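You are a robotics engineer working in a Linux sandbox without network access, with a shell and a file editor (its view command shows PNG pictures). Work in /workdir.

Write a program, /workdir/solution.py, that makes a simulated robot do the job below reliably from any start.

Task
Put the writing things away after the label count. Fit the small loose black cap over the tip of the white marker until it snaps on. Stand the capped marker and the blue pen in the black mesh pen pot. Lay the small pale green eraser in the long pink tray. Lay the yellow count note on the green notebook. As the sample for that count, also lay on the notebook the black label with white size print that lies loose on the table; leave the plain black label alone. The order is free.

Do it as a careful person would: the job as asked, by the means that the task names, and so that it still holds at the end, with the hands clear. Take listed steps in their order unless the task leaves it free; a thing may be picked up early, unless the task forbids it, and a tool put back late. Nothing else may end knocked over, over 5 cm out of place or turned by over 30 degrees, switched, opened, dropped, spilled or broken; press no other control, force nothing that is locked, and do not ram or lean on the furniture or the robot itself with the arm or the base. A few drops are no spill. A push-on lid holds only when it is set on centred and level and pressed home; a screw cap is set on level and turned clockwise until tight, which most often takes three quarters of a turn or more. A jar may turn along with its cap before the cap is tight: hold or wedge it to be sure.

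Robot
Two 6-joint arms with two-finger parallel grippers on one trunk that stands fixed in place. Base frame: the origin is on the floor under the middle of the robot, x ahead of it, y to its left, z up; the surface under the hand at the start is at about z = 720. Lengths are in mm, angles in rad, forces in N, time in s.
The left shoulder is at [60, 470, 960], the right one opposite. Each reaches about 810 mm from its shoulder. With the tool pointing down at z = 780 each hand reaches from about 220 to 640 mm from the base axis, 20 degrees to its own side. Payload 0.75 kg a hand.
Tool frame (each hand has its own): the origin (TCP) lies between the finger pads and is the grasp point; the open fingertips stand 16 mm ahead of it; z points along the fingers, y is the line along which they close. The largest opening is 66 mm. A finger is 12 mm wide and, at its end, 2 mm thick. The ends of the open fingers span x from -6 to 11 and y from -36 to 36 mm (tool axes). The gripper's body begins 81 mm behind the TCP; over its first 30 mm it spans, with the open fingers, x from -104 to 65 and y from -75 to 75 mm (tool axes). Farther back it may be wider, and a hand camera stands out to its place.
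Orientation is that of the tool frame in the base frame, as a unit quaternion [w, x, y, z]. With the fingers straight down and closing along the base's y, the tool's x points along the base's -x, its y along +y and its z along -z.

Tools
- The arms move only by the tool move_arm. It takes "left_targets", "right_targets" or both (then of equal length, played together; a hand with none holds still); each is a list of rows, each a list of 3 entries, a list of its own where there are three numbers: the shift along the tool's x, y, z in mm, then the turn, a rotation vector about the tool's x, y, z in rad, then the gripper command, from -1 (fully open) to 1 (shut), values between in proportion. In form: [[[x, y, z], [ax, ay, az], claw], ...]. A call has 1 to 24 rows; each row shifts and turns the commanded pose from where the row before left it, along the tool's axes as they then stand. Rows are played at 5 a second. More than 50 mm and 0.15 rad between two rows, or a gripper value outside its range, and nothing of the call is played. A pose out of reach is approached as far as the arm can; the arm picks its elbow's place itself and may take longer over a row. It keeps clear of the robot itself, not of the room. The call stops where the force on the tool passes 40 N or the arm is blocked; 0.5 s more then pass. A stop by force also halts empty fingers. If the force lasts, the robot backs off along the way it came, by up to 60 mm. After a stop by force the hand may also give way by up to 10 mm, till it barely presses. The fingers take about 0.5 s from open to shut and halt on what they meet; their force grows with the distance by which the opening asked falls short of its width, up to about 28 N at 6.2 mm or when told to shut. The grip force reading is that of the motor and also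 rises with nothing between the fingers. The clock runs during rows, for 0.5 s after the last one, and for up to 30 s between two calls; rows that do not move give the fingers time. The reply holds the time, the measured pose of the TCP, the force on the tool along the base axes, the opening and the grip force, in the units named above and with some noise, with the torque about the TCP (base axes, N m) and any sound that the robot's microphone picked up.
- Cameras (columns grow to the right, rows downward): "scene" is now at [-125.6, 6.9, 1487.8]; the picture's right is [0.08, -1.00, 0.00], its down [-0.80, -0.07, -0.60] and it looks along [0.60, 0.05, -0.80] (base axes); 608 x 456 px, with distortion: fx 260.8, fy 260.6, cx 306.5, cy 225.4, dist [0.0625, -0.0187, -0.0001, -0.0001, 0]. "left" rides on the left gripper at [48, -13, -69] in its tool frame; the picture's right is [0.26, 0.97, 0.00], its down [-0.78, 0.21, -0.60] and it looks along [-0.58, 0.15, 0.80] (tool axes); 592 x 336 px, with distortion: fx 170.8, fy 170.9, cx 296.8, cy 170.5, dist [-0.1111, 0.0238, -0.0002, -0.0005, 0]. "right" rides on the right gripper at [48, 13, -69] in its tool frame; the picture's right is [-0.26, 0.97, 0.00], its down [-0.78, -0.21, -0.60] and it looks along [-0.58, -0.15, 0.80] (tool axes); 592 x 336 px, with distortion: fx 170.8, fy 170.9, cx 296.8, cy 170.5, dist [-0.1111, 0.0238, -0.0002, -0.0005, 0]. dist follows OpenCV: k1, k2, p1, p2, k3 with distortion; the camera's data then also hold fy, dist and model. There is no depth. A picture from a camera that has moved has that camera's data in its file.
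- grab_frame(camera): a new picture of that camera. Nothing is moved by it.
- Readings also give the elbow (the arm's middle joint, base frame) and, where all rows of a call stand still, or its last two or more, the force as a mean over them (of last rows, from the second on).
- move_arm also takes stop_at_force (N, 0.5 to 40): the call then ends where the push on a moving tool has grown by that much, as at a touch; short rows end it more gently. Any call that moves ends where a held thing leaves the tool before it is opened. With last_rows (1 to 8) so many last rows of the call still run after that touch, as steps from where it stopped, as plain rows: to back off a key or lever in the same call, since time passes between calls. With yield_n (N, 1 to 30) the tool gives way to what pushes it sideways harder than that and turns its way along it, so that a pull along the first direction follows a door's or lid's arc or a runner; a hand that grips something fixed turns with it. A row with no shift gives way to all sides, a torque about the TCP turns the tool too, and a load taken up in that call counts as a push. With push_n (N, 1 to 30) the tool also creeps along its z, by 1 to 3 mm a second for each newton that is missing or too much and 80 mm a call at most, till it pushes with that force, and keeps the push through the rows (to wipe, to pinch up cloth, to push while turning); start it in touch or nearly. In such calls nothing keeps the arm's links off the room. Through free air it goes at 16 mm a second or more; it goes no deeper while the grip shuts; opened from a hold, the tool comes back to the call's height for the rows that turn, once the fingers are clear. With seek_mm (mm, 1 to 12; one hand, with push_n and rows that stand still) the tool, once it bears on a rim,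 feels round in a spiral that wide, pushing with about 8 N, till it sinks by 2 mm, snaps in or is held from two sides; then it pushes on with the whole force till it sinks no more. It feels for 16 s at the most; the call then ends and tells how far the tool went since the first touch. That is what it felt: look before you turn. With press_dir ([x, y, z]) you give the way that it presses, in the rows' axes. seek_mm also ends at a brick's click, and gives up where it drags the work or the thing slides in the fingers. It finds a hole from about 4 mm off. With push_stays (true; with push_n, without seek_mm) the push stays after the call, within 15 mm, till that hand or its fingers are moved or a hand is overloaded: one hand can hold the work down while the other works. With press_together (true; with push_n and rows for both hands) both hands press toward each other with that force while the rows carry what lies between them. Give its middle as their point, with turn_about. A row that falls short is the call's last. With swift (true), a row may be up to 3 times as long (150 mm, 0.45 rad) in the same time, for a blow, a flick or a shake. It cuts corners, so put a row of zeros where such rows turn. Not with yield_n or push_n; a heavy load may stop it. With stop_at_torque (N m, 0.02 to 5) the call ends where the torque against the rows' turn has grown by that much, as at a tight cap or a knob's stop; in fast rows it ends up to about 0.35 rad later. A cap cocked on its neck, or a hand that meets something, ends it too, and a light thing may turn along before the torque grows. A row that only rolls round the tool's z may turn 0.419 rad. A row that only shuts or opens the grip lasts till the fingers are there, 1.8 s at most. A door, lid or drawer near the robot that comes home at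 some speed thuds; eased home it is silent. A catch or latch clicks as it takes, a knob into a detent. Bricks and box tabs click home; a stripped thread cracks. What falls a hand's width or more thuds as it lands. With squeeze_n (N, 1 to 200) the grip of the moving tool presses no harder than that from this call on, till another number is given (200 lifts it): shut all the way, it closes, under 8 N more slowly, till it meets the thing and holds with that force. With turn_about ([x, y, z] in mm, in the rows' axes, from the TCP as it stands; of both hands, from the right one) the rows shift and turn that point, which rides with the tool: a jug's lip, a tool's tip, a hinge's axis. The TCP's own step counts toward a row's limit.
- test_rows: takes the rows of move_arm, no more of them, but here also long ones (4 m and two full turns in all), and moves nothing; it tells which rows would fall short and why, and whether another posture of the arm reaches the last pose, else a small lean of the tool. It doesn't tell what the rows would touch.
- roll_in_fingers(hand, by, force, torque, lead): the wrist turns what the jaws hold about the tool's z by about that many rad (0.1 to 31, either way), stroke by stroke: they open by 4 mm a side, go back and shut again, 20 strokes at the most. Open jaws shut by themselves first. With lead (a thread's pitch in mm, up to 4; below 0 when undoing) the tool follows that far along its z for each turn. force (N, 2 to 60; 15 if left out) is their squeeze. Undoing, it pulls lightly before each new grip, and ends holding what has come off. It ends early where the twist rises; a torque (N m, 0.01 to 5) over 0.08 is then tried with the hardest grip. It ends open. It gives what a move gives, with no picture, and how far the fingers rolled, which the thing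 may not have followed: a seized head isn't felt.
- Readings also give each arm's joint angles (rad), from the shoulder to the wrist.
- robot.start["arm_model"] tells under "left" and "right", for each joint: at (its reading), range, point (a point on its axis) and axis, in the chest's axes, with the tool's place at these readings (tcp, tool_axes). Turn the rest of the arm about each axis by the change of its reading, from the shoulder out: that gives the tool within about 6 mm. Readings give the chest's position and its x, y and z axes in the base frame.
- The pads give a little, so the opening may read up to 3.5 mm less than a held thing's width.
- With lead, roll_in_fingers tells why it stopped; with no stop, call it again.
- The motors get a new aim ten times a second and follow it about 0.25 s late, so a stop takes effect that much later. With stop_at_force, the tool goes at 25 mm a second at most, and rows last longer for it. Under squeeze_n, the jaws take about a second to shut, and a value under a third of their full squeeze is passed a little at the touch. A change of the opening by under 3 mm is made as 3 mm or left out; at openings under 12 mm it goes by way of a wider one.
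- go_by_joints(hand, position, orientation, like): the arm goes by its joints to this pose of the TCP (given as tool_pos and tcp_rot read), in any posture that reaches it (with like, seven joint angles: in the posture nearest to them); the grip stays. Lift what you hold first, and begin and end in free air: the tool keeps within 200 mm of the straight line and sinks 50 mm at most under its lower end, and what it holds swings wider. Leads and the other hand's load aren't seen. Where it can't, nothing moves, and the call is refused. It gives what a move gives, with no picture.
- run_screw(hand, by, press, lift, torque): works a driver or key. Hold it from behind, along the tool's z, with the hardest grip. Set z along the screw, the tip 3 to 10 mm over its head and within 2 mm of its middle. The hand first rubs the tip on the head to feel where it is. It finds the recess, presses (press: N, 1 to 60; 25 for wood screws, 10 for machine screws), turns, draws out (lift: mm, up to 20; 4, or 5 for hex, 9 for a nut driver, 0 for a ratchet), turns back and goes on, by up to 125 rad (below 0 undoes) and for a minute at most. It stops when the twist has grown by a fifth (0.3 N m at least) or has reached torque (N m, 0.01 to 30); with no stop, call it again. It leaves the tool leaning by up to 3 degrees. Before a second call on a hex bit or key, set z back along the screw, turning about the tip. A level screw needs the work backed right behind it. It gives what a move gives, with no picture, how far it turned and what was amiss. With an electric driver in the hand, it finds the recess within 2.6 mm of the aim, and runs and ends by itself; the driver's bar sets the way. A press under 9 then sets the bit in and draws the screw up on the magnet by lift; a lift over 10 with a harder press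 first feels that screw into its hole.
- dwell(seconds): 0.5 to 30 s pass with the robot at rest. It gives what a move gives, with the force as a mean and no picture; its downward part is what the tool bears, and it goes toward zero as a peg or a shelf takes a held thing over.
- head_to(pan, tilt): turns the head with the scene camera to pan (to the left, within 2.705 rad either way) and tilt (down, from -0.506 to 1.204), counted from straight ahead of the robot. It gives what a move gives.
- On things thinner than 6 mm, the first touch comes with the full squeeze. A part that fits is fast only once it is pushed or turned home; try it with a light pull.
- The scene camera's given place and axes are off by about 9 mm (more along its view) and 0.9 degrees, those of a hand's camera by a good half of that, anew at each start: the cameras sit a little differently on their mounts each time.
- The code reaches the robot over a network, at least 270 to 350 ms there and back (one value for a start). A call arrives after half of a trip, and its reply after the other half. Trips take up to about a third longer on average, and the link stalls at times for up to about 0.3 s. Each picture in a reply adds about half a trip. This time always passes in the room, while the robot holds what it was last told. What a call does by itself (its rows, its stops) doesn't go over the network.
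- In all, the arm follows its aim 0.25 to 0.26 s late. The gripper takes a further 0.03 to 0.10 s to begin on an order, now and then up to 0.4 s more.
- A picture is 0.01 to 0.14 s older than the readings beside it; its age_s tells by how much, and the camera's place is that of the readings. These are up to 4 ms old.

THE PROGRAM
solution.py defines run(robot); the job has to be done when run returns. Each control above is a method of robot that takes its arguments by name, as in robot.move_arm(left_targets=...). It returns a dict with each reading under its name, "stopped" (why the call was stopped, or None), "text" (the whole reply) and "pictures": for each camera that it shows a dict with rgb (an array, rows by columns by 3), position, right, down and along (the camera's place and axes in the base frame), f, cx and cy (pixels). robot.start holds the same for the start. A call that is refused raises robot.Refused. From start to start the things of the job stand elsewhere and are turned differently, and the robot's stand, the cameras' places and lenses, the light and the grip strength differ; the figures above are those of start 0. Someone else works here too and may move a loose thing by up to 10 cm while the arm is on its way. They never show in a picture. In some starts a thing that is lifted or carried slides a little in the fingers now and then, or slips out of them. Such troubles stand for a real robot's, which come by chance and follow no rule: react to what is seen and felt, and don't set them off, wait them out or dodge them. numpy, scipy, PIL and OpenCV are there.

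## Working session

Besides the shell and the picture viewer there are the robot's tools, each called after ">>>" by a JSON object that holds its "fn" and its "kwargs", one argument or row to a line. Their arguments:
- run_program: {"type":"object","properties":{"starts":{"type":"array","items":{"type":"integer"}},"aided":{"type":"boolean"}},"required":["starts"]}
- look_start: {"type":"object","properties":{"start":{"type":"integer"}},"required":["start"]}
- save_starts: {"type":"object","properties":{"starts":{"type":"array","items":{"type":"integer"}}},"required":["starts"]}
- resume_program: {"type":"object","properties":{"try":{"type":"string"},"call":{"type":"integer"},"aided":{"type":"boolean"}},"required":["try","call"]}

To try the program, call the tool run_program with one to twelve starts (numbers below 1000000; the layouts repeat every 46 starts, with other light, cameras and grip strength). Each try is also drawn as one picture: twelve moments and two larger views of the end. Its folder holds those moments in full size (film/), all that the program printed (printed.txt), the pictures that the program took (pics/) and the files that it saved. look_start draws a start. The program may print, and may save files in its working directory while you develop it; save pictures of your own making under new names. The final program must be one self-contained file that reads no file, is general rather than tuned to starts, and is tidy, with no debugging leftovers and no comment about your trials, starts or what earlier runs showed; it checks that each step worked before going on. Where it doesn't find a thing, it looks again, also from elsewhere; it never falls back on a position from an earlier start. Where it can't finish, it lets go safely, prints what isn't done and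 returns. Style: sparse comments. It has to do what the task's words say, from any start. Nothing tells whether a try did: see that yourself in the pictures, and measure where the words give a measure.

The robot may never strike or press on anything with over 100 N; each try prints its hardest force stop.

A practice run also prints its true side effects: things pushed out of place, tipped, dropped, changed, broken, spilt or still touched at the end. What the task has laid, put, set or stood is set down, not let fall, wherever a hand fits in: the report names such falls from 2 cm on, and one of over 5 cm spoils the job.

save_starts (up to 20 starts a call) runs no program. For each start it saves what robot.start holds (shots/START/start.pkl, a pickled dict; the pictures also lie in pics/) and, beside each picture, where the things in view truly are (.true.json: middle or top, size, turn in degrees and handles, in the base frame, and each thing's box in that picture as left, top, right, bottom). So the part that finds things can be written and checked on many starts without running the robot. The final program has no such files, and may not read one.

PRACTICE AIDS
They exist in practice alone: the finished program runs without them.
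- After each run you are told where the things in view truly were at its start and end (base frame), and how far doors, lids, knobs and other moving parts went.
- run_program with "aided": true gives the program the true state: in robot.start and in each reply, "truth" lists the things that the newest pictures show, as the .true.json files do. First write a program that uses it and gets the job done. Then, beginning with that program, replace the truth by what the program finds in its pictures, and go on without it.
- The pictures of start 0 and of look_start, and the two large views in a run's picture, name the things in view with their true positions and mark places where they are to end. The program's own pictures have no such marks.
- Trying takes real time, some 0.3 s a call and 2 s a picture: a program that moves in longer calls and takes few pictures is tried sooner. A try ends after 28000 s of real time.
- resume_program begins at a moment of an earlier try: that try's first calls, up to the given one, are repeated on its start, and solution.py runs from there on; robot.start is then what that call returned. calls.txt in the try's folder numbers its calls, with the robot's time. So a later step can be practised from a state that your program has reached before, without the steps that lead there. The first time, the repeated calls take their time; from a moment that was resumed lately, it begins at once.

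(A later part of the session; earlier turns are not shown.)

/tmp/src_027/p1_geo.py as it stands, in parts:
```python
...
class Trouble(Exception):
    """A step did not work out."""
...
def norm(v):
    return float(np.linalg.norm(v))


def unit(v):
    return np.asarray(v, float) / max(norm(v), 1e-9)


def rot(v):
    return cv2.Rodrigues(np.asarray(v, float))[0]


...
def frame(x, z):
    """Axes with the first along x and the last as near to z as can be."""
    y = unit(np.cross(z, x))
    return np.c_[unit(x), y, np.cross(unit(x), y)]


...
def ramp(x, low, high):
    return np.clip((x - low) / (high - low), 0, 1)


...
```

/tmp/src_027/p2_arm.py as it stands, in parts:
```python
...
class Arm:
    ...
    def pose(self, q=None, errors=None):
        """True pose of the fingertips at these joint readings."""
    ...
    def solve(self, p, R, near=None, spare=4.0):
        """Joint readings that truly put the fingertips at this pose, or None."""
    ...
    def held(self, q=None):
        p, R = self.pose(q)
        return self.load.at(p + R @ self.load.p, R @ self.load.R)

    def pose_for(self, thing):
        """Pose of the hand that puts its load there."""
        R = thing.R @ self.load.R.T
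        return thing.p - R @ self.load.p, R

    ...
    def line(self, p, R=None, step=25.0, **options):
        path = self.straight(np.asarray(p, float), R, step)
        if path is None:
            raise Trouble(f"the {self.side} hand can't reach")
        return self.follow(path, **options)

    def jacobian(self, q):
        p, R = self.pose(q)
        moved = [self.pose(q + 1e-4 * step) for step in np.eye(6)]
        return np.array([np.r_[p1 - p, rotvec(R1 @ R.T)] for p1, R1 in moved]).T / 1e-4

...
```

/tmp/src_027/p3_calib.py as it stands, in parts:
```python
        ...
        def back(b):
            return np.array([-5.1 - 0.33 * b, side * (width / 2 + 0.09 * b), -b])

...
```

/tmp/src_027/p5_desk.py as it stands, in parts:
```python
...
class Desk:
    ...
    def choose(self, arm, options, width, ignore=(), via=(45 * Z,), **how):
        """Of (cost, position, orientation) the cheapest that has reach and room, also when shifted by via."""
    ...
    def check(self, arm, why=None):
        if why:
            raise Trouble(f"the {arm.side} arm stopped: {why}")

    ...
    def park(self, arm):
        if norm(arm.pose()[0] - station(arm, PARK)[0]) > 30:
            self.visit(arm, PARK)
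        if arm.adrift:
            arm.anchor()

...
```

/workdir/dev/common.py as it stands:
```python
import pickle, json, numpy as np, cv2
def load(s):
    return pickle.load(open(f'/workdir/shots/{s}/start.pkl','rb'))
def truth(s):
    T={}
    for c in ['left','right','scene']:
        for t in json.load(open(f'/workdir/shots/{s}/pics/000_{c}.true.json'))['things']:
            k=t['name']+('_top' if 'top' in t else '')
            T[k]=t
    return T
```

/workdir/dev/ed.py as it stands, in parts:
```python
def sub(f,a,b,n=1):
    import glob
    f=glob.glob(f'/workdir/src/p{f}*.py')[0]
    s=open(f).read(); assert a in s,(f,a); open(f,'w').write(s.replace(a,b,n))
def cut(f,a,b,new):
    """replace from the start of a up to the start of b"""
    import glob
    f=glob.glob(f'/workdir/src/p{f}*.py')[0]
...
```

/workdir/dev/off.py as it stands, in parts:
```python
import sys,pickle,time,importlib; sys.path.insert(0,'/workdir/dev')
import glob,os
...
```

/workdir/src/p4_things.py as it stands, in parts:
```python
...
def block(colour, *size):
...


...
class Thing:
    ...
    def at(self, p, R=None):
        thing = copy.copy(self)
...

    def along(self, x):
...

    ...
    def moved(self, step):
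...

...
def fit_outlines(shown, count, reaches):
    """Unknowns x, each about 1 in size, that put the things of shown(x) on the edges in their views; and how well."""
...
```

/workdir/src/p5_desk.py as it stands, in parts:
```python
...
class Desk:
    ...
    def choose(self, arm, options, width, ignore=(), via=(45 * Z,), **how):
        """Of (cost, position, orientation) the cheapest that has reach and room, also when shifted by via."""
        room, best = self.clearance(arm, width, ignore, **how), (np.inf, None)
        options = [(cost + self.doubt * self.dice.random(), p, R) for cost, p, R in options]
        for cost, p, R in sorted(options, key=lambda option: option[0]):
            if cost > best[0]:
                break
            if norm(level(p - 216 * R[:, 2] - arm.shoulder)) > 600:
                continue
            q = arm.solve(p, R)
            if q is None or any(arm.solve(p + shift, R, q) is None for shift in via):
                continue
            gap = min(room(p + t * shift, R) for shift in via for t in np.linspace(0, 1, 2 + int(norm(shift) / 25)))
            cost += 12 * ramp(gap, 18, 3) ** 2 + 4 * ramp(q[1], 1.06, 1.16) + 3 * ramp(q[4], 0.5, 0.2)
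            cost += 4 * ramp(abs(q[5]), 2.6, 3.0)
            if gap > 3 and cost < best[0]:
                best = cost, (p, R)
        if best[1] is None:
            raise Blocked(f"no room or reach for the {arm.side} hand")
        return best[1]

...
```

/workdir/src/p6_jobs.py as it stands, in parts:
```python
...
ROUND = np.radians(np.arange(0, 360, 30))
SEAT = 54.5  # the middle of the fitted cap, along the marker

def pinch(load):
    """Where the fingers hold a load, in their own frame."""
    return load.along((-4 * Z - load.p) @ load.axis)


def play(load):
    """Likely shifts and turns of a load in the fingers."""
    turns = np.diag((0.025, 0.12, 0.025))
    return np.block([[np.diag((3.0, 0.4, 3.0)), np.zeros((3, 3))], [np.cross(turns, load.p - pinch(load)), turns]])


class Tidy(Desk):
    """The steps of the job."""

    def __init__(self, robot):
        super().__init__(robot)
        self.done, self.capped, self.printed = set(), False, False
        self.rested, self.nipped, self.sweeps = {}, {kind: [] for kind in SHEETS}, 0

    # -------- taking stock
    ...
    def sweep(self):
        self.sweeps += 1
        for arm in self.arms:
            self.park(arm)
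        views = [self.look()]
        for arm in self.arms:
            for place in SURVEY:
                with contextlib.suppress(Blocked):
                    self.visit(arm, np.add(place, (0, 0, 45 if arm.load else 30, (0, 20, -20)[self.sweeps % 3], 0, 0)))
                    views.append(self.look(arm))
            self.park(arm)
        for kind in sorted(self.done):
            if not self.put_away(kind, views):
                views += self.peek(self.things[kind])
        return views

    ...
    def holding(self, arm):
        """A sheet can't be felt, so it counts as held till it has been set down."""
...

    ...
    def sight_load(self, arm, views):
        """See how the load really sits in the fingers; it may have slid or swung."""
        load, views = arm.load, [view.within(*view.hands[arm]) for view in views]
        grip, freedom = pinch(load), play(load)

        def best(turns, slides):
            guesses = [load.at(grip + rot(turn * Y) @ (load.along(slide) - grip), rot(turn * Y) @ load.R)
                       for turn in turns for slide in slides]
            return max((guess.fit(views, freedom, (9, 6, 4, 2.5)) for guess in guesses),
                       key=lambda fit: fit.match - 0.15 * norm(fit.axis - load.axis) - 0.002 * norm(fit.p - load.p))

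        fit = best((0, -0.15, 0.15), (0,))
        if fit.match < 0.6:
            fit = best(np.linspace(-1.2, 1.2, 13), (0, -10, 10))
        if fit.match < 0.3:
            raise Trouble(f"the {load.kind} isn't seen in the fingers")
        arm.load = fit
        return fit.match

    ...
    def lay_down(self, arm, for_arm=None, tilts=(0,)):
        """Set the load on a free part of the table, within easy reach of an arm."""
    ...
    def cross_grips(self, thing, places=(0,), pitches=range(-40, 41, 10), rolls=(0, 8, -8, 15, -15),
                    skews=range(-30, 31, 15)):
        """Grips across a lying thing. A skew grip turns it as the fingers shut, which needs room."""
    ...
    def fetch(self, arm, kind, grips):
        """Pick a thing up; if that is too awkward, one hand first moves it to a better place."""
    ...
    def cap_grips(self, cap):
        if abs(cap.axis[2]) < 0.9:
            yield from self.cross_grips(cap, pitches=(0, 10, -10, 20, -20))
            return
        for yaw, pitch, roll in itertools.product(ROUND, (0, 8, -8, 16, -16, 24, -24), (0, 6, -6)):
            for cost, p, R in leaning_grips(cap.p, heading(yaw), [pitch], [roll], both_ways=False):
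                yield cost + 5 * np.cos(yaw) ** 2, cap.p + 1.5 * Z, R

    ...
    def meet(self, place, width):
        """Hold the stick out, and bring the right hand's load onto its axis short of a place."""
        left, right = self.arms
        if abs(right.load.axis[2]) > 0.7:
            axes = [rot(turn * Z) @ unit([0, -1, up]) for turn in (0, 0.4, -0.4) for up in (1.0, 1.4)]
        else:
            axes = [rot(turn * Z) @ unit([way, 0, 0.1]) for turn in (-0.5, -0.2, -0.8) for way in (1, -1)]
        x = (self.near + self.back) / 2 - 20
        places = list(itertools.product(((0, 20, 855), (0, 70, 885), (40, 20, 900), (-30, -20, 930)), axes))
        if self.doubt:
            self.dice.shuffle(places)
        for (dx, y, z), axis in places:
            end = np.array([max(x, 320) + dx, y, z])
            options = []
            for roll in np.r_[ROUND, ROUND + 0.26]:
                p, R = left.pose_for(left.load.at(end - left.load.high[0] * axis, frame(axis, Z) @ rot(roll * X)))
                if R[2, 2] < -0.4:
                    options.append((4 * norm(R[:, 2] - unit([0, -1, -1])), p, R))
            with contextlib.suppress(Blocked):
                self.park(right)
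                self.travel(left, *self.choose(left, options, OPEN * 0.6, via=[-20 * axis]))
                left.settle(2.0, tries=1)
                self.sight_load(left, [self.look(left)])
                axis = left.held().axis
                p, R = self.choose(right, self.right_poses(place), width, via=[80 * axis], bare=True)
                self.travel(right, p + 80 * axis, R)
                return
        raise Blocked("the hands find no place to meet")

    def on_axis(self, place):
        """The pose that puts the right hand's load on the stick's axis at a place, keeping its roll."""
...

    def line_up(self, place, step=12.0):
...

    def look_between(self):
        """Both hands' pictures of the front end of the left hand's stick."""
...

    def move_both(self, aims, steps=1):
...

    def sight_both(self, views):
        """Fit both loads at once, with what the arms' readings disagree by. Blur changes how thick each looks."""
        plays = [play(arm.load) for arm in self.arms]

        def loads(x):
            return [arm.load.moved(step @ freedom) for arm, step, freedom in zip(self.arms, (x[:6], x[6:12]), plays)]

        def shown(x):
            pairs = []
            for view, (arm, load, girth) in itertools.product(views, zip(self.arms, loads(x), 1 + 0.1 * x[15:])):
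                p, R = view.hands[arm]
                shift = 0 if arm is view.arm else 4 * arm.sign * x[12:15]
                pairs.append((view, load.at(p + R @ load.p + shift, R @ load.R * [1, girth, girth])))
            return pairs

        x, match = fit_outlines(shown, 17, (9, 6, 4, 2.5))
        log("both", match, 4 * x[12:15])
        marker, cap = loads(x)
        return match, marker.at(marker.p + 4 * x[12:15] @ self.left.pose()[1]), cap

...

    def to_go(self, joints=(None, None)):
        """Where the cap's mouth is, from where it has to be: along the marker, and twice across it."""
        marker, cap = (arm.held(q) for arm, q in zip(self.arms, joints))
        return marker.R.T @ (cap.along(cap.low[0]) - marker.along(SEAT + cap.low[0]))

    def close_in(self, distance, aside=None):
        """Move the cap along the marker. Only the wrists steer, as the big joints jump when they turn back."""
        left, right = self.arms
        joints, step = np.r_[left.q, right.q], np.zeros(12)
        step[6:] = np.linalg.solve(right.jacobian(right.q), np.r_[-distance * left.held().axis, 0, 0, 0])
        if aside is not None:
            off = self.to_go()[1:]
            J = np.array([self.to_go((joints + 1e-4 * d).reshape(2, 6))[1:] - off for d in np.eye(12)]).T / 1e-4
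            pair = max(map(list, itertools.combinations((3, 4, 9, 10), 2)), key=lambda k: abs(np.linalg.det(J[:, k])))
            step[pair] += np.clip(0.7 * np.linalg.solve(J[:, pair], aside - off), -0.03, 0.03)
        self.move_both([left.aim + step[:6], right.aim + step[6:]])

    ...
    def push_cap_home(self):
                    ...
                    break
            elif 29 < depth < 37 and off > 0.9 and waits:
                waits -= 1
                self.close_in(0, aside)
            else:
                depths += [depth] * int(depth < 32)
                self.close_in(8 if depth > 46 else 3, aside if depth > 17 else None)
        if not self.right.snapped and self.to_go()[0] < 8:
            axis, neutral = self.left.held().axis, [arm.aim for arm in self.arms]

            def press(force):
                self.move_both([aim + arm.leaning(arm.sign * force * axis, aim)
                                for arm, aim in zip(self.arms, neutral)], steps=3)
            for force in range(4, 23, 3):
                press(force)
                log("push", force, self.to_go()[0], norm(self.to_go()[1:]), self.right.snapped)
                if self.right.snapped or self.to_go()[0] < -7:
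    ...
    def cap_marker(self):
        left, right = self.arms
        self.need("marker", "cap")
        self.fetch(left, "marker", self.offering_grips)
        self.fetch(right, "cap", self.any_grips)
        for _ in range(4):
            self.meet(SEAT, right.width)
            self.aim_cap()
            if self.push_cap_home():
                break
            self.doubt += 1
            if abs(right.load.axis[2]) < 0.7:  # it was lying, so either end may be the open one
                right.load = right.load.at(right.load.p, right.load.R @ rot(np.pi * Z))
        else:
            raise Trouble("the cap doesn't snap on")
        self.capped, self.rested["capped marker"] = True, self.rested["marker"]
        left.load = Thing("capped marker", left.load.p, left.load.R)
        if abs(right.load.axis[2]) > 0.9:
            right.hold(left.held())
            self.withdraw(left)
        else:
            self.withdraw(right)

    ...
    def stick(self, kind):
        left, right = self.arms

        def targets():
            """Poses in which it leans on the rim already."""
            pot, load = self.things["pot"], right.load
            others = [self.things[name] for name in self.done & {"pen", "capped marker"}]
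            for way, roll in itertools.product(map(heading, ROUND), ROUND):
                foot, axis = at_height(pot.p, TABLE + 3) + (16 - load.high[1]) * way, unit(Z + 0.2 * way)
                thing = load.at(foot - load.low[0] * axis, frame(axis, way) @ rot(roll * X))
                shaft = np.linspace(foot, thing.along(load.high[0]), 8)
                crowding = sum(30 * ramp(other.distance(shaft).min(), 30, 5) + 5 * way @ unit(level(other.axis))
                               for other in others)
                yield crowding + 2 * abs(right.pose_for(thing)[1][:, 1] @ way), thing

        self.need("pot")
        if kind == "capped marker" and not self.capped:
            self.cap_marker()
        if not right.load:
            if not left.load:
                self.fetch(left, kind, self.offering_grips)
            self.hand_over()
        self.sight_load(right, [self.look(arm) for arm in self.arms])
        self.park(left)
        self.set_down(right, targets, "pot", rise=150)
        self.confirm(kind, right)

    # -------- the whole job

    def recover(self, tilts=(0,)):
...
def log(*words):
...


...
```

```bash
cd /workdir; cat > /tmp/e4.py <<'E'
import sys; sys.path.insert(0,'/workdir/dev')
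from ed import *
cut(6,'def pinch(load)','class Tidy(Desk)','''def pinch(load):
    """Where the fingers hold a load, in their own frame."""
    return load.along((-4 * Z - load.p) @ load.axis)


def play(load, sideways=1.0):
    """Likely shifts and turns of a load in the fingers."""
    shifts, turns = np.diag((3.0, 0.4 * sideways, 3.0)), np.diag((0.025 * sideways, 0.12, 0.025 * sideways))
    return np.block([[shifts, np.zeros((3, 3))], [np.cross(turns, load.p - pinch(load)), turns]])


def slipped(load, turns, slides=(0,)):
    """The load, swung and slid in the fingers by each of these amounts."""
    grip = pinch(load)
    return [load.at(grip + rot(turn * Y) @ (load.along(slide) - grip), rot(turn * Y) @ load.R)
            for turn in turns for slide in slides]


''')
cut(6,'        grip, freedom = pinch(load), play(load)','        if fit.match < 0.3','''
        def best(guesses):
            return max((guess.fit(views, play(load), (9, 6, 4, 2.5)) for guess in guesses),
                       key=lambda fit: fit.match - 0.15 * norm(fit.axis - load.axis) - 0.002 * norm(fit.p - load.p))

        fit = best(slipped(load, (0, -0.15, 0.15)))
        if fit.match < 0.6:
            fit = best(slipped(load, np.linspace(-1.2, 1.2, 13), (0, -10, 10)))
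''')
cut(6,'    def sight_both(self','    def to_go(','''    def fit_both(self, views, marker, cap):
        """Fit both loads at once, with what the arms' readings disagree by. Blur changes how thick each looks."""
        plays = 0.5 * play(marker), 0.5 * play(cap, 0.05)

        def loads(x):
            return marker.moved(x[:6] @ plays[0]), cap.moved(x[6:12] @ plays[1])

        def shown(x):
            pairs = []
            for view, (arm, load, girth) in itertools.product(views, zip(self.arms, loads(x), 1 + 0.05 * x[15:])):
                p, R = view.hands[arm]
                shift = 0 if arm is view.arm else 2 * arm.sign * x[12:15]
                pairs.append((view, load.at(p + R @ load.p + shift, R @ load.R * [1, girth, girth])))
            return pairs

        x, match = fit_outlines(shown, 17, (9, 6, 4, 2.5))
        return match, *loads(x), 2 * x[12:15]

    def sight_both(self, views):
        """The best fit from several guesses, first for the marker and then for the cap."""
        marker, cap = self.left.load, self.right.load

        def merit(fit):
            return fit[0] - 0.001 * norm(fit[2].p - cap.p) - 0.03 * norm(fit[2].axis - cap.axis)

        best = max((self.fit_both(views, guess, cap) for guess in slipped(marker, np.linspace(-0.24, 0.24, 7))), key=merit)
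        for guesses in slipped(cap, (0, -0.2, 0.2), (0, -6, 6)), slipped(cap, (-0.5, 0.5, -0.8, 0.8), (0, -8, 8)):
            best = max(best, *(self.fit_both(views, best[1], guess) for guess in guesses), key=merit)
            if best[0] > 0.75:
                break
        match, marker, self.right.load, shift = best
        self.left.load = marker.at(marker.p + shift @ self.left.pose()[1])
        log("both", match, shift)

    def aim_cap(self):
        """See from both hands where tip and mouth are. The cap stands aside, or it would hide the tip."""
        left, right = self.arms
        views = []
        for place, aside in ((38, 32), (29, 22)):
            p, R = self.on_axis(SEAT + place)
            away = -frame(left.held().axis, R[:, 0] + R[:, 2])[:, 2]
            options = [(aside - shift, p + shift * away, R) for shift in (aside, 17)]
            options.append((40, *self.on_axis(SEAT + 40)))
            p, R = self.choose(right, options, right.width, via=[Z], bare=True)
            self.check(right, right.line(p, R, step=12, rest=2))
            views += self.look_between()
        for arm in self.arms:
            if not self.holding(arm):
                raise Trouble(f"the {arm.load.kind} slipped out")
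        self.sight_both(views)
        log("aimed", left.load.p, left.load.axis * 100, right.load.p, right.load.axis * 100)
        self.line_up(SEAT + 68)

''')
cut(6,'    def close_in(','            axis, neutral = ','''    def close_in(self, distance, steer=True):
        """Move the cap along the marker. Only the wrists steer, as the big joints jump when they turn back."""
        left, right = self.arms
        joints, step = np.r_[left.q, right.q], np.zeros(12)
        step[6:] = np.linalg.solve(right.jacobian(right.q), np.r_[-distance * left.held().axis, 0, 0, 0])
        if steer:
            off = self.to_go()[1:]
            J = np.array([self.to_go((joints + 1e-4 * d).reshape(2, 6))[1:] - off for d in np.eye(12)]).T / 1e-4
            pair = max(map(list, itertools.combinations((3, 4, 9, 10), 2)), key=lambda k: abs(np.linalg.det(J[:, k])))
            step[pair] -= np.clip(0.7 * np.linalg.solve(J[:, pair], off), -0.03, 0.03)
        self.move_both([left.aim + step[:6], right.aim + step[6:]])

    def push_cap_home(self):
        """Tells whether the cap was heard to snap on. If not, it is drawn back."""
        self.right.snapped, depths, waits = False, [], 6
        for _ in range(45):
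            depth, off = self.to_go()[0], norm(self.to_go()[1:])
            log("in", 0, depth, off, self.right.snapped)
            stuck = len(depths) > 1 and depths[-2] - depth < 2
            if self.right.snapped or stuck or depth < 3 or depth < 22 and off > 4.5:
                break
            if 29 < depth < 37 and off > 0.9 and waits:
                waits -= 1
                self.close_in(0)
            else:
                depths += [depth] if depth < 32 else []
                self.close_in(8 if depth > 46 else 3, steer=depth > 17)
        if not self.right.snapped and self.to_go()[0] < 11:
''')
sub(6,'''            yield from self.cross_grips(cap, pitches=(0, 10, -10, 20, -20))
            return
''','''            for cost, p, R in self.cross_grips(cap, [3], range(-30, 31, 10), skews=(0, 15, -15)):
                if R[:, 0] @ cap.axis < 0 and R[:, 2] @ cap.axis < 0.1:  # its mouth is ahead, in sight of the camera
                    yield cost + 14 * R[:, 2] @ cap.axis, p, R
            return
''')
cut(6,'        if abs(right.load.axis[2]) > 0.7:\n            axes','        if self.doubt:\n','''        if abs(right.load.axis[2]) > 0.7:
            slopes_and_rolls = (1.0, 0), (1.4, 0)
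        else:  # a cap that is held across needs the hands at right angles around the stick
            slopes_and_rolls = (0.25, -0.75), (0.25, 0.75)
        x = max((self.near + self.back) / 2 - 20, 320)
        places = list(itertools.product(((x, 20, 855), (x, 70, 885), (x + 40, 20, 900), (x - 30, -20, 930)),
                                        (0, 0.4, -0.4), slopes_and_rolls))
''')
cut(6,'        for (dx, y, z), axis in places:','            with contextlib.suppress(Blocked):\n                self.park(right)','''        for end, turn, (slope, wish) in places:
            axis, options = rot(turn * Z) @ unit([0, -1, slope]), []
            fingers = rot(wish * axis) @ frame(axis, -Z)[:, 2]
            for roll in np.r_[ROUND, ROUND + 0.26]:
                p, R = left.pose_for(left.load.at(end - left.load.high[0] * axis, frame(axis, Z) @ rot(roll * X)))
                if R[2, 2] < -0.4:
                    options.append((8 * norm(R[:, 2] - fingers), p, R))
''')
sub(6,'''        self.fetch(right, "cap", self.any_grips)
''','''        self.fetch(right, "cap", self.cap_grips)
''')
sub(6,'''                right.load = right.load.at(right.load.p, right.load.R @ rot(np.pi * Z))
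''','''                self.park(left)
                self.lay_down(right)
                cap = self.things["cap"]
                self.things["cap"] = cap.at(cap.p, rot(np.pi * Z) @ cap.R)
                self.fetch(right, "cap", self.cap_grips)
''')
sub(5,'''            cost += 4 * ramp(abs(q[5]), 2.6, 3.0)
''','''            cost += 4 * ramp(abs(q[5]), 2.6, 3.0) + 8 * ramp(abs(q[3]), 1.8, 2.6)
''')
E
python3 /tmp/e4.py; sed -n '/def lay_down/,/def cross_grips/p' src/p6_jobs.py; cat dev/fake.py
```

```text
    def lay_down(self, arm, for_arm=None, tilts=(0,)):
        """Set the load on a free part of the table, within easy reach of an arm."""
        kind, for_arm = arm.load.kind, for_arm or arm
        spots = self.spots()

        def targets():
            for turn, tilt in itertools.product(ROUND, tilts):
                thing = arm.load.at(np.zeros(3), rot(turn * Z) @ self.rested[kind] @ rot(-tilt * Y))
                ends = np.linspace(-1, 1, 7)[:, None, None] * thing.high[0] * level(thing.axis)
                gaps = self.gap(spots + ends).min(0)
                far = np.linalg.norm(spots - at_height(for_arm.shoulder, TABLE), axis=1)
                costs = 8 * ramp(gaps, 50, 15) + 0.15 * np.maximum(far - 530, 0) + 5 * ramp(spots[:, 0], 300, 240)
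                costs += 0.005 * np.linalg.norm(spots - arm.pose()[0], axis=1) + 1 - np.cos(turn) + 40 * tilt
                height = (4 if kind in SHEETS else 0.5) - thing.bottom
                for k in np.flatnonzero(gaps > 12):
                    yield costs[k], thing.at(spots[k] + height * Z)

        self.set_down(arm, targets)
        thing = self.things[kind]
        model = resting(kind, upright=thing.upright)
        self.things[kind] = model.at(at_height(thing.p, model.p[2]), rot(bearing(thing.axis) * Z) @ model.R)

    def cross_grips(self, thing, places=(0,), pitches=range(-40, 41, 10), rolls=(0, 8, -8, 15, -15),
"""planning-only dry run on the saved layouts with a perfect robot"""
from off import *
from common import load,truth
import traceback
NAMES={'marker':'marker pen','pen':'pen','cap':'marker cap','pot':'pen pot','eraser':'eraser','note':'count note','label':'lone size label','notebook':'notebook','tray':'long pink tray'}
class FR:
    class Refused(Exception): pass
    def __init__(s,n): s.start=load(n)
def send(self,aims,openings=None,**o):
    if openings: self.opening=openings[-1]
    self.aim=aims[-1].copy(); self.q=self.goal.copy(); self.width=max(self.opening,12 if self.opening==0 else 0); CNT[0]+=1; CNT[1]+=len(aims)
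CNT=[0,0]
Arm.send=send; Arm.take0=Arm.take
Arm.settle=lambda *a,**k:True
Arm.lift_off=lambda *a,**k:None
Arm.anchor=lambda *a,**k:None
def _fit(s,*a,**k):
    s.match=1; return s
Thing.fit=_fit
Arm.FRICTION=np.zeros((2,6)).tolist()
class F(Tidy):
    def look(s,arm=None,focus=None): return None
    def refind(s,*a,**k): return 0
    def holding(s,a): return True
    def find(s,*a,**k): return None
    def touch_down(s,*a): pass
    def feel_floor(s,*a): pass
    def between_fingers(s,*a): return True
    def approach(s,*a,**k): s.printed=True; return Tidy.approach(s,*a,**k)
    def sight_load(s,*a,**k): return 1
    def confirm(s,k,a): s.done.add(k); s.ev.append(k[:4]+'!')
    def take_stock(s,v=None): pass
    def survey(s): pass
    def press_together(s,f,n): s.right.snapped=True
    def slide(s,k): Tidy.slide(s,k); s.ev.append('slide')
    def lay_down(s,a,b=None,**k): Tidy.lay_down(s,a,b,**k); s.ev.append('lay-'+a.side[0])
    def grasp(s,a,k,p,R):
        t=s.things[k]; gap=s.clearance(a,PICK_WIDTH[k],[k])(p,R)
        s.ev.append(f'{a.side[0]}:{k[:4]}(p{np.degrees(np.arcsin(R[2,0])):.0f} r{np.degrees(np.arcsin(R[2,1])):.0f} s{0 if t.upright else np.degrees(np.arcsin(np.clip(R[:,1]@t.axis,-1,1))):.0f} g{gap:.0f})')
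        return Tidy.grasp(s,a,k,p,R)
def setup(n,moved=None):
    T=truth(n); r=FR(n); d=F(r); d.ev=[]; d.printed=True
    for a in d.arms: a.take=lambda r:None; a.q=a.goal=a.aim=a.solve(*station(a,PARK))
    ref=None
    for k,off in(('count note',(0,0)),('lone size label',(40,110)),('marker pen',(36,11)),('marker cap',(161,140)),('tape tag',(-83,100))):
        if k in T: ref=np.array(T[k]['centre'][:2])+off; break
    for k,off in(('count note',(0,0)),('lone size label',(40,110)),('marker pen',(36,11)),('marker cap',(161,140))):
        T.setdefault(k,{'centre':[*(ref-off),720],**({'yaw':-90} if 'marker' in k else {})})
    T.setdefault('long pink tray',{'centre':[ref[0]+26,ref[1]-295,725],'yaw':-90})
    T.setdefault('pen pot',{'centre':{1:[291,-198,0],5:[330,-260,0],15:[340,-300,0]}.get(n),'yaw':0})
    for k,nm in NAMES.items():
        if nm not in T: print('   missing',nm); continue
        t=T[nm]; m=resting(k,upright=k in('cap','pot'))
        d.things[k]=m.at(at_height(t['centre'],m.p[2]),rot(np.radians(t.get('yaw',20)+{'marker':90,'pen':180}.get(k,0))*Z)@m.R)
    d.near=ref[0]-270; d.back=d.near+325; d.end=500; d.fence(ref[1]-180)
    return d
if __name__=='__main__':
    for n in map(int,sys.argv[1:]):
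        d=setup(n); t=time.time(); CNT[:]=0,0
        try: d.work()
        except Exception as e: traceback.print_exc(limit=-3)
        print(n,*d.ev,'LEFT' if d.left_to_do() else '',*d.left_to_do(),CNT,round(time.time()-t),flush=True)
```

```bash
cd /workdir; ls; wc -l src/*.py; cat dev/fake.py
```

```text
__pycache__
dev
pics
runs
shots
solution.py
src
start0
  196 src/p1_geo.py
  306 src/p2_arm.py
  165 src/p3_calib.py
  227 src/p4_things.py
  247 src/p5_desk.py
  809 src/p6_jobs.py
 1950 total
"""planning-only dry run on the saved layouts with a perfect robot"""
from off import *
from common import load,truth
import traceback
NAMES={'marker':'marker pen','pen':'pen','cap':'marker cap','pot':'pen pot','eraser':'eraser','note':'count note','label':'lone size label','notebook':'notebook','tray':'long pink tray'}
class FR:
    class Refused(Exception): pass
    def __init__(s,n): s.start=load(n)
def send(self,aims,openings=None,**o):
    if openings: self.opening=openings[-1]
    self.aim=aims[-1].copy(); self.q=self.goal.copy(); self.width=max(self.opening,12 if self.opening==0 else 0); CNT[0]+=1; CNT[1]+=len(aims)
CNT=[0,0]
Arm.send=send; Arm.take0=Arm.take
Arm.settle=lambda *a,**k:True
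Arm.lift_off=lambda *a,**k:None
Arm.anchor=lambda *a,**k:None
def _fit(s,*a,**k):
    s.match=1; return s
Thing.fit=_fit
Arm.FRICTION=np.zeros((2,6)).tolist()
class F(Tidy):
    def look(s,arm=None,focus=None): return None
    def refind(s,*a,**k): return 0
    def holding(s,a): return True
    def find(s,*a,**k): return None
    def touch_down(s,*a): pass
    def feel_floor(s,*a): pass
    def between_fingers(s,*a): return True
    def approach(s,*a,**k): s.printed=True; return Tidy.approach(s,*a,**k)
    def sight_load(s,*a,**k): return 1
    def confirm(s,k,a): s.done.add(k); s.ev.append(k[:4]+'!')
    def take_stock(s,v=None): pass
    def survey(s): pass
    def press_together(s,f,n): s.right.snapped=True
    def slide(s,k): Tidy.slide(s,k); s.ev.append('slide')
    def lay_down(s,a,b=None,**k): Tidy.lay_down(s,a,b,**k); s.ev.append('lay-'+a.side[0])
    def grasp(s,a,k,p,R):
        t=s.things[k]; gap=s.clearance(a,PICK_WIDTH[k],[k])(p,R)
        s.ev.append(f'{a.side[0]}:{k[:4]}(p{np.degrees(np.arcsin(R[2,0])):.0f} r{np.degrees(np.arcsin(R[2,1])):.0f} s{0 if t.upright else np.degrees(np.arcsin(np.clip(R[:,1]@t.axis,-1,1))):.0f} g{gap:.0f})')
        return Tidy.grasp(s,a,k,p,R)
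def setup(n,moved=None):
    T=truth(n); r=FR(n); d=F(r); d.ev=[]; d.printed=True
    for a in d.arms: a.take=lambda r:None; a.q=a.goal=a.aim=a.solve(*station(a,PARK))
    ref=None
    for k,off in(('count note',(0,0)),('lone size label',(40,110)),('marker pen',(36,11)),('marker cap',(161,140)),('tape tag',(-83,100))):
        if k in T: ref=np.array(T[k]['centre'][:2])+off; break
    for k,off in(('count note',(0,0)),('lone size label',(40,110)),('marker pen',(36,11)),('marker cap',(161,140))):
        T.setdefault(k,{'centre':[*(ref-off),720],**({'yaw':-90} if 'marker' in k else {})})
    T.setdefault('long pink tray',{'centre':[ref[0]+26,ref[1]-295,725],'yaw':-90})
    T.setdefault('pen pot',{'centre':{1:[291,-198,0],5:[330,-260,0],15:[340,-300,0]}.get(n),'yaw':0})
    for k,nm in NAMES.items():
        if nm not in T: print('   missing',nm); continue
        t=T[nm]; m=resting(k,upright=k in('cap','pot'))
        d.things[k]=m.at(at_height(t['centre'],m.p[2]),rot(np.radians(t.get('yaw',20)+{'marker':90,'pen':180}.get(k,0))*Z)@m.R)
    d.near=ref[0]-270; d.back=d.near+325; d.end=500; d.fence(ref[1]-180)
    return d
if __name__=='__main__':
    for n in map(int,sys.argv[1:]):
        d=setup(n); t=time.time(); CNT[:]=0,0
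        try: d.work()
        except Exception as e: traceback.print_exc(limit=-3)
        print(n,*d.ev,'LEFT' if d.left_to_do() else '',*d.left_to_do(),CNT,round(time.time()-t),flush=True)
```

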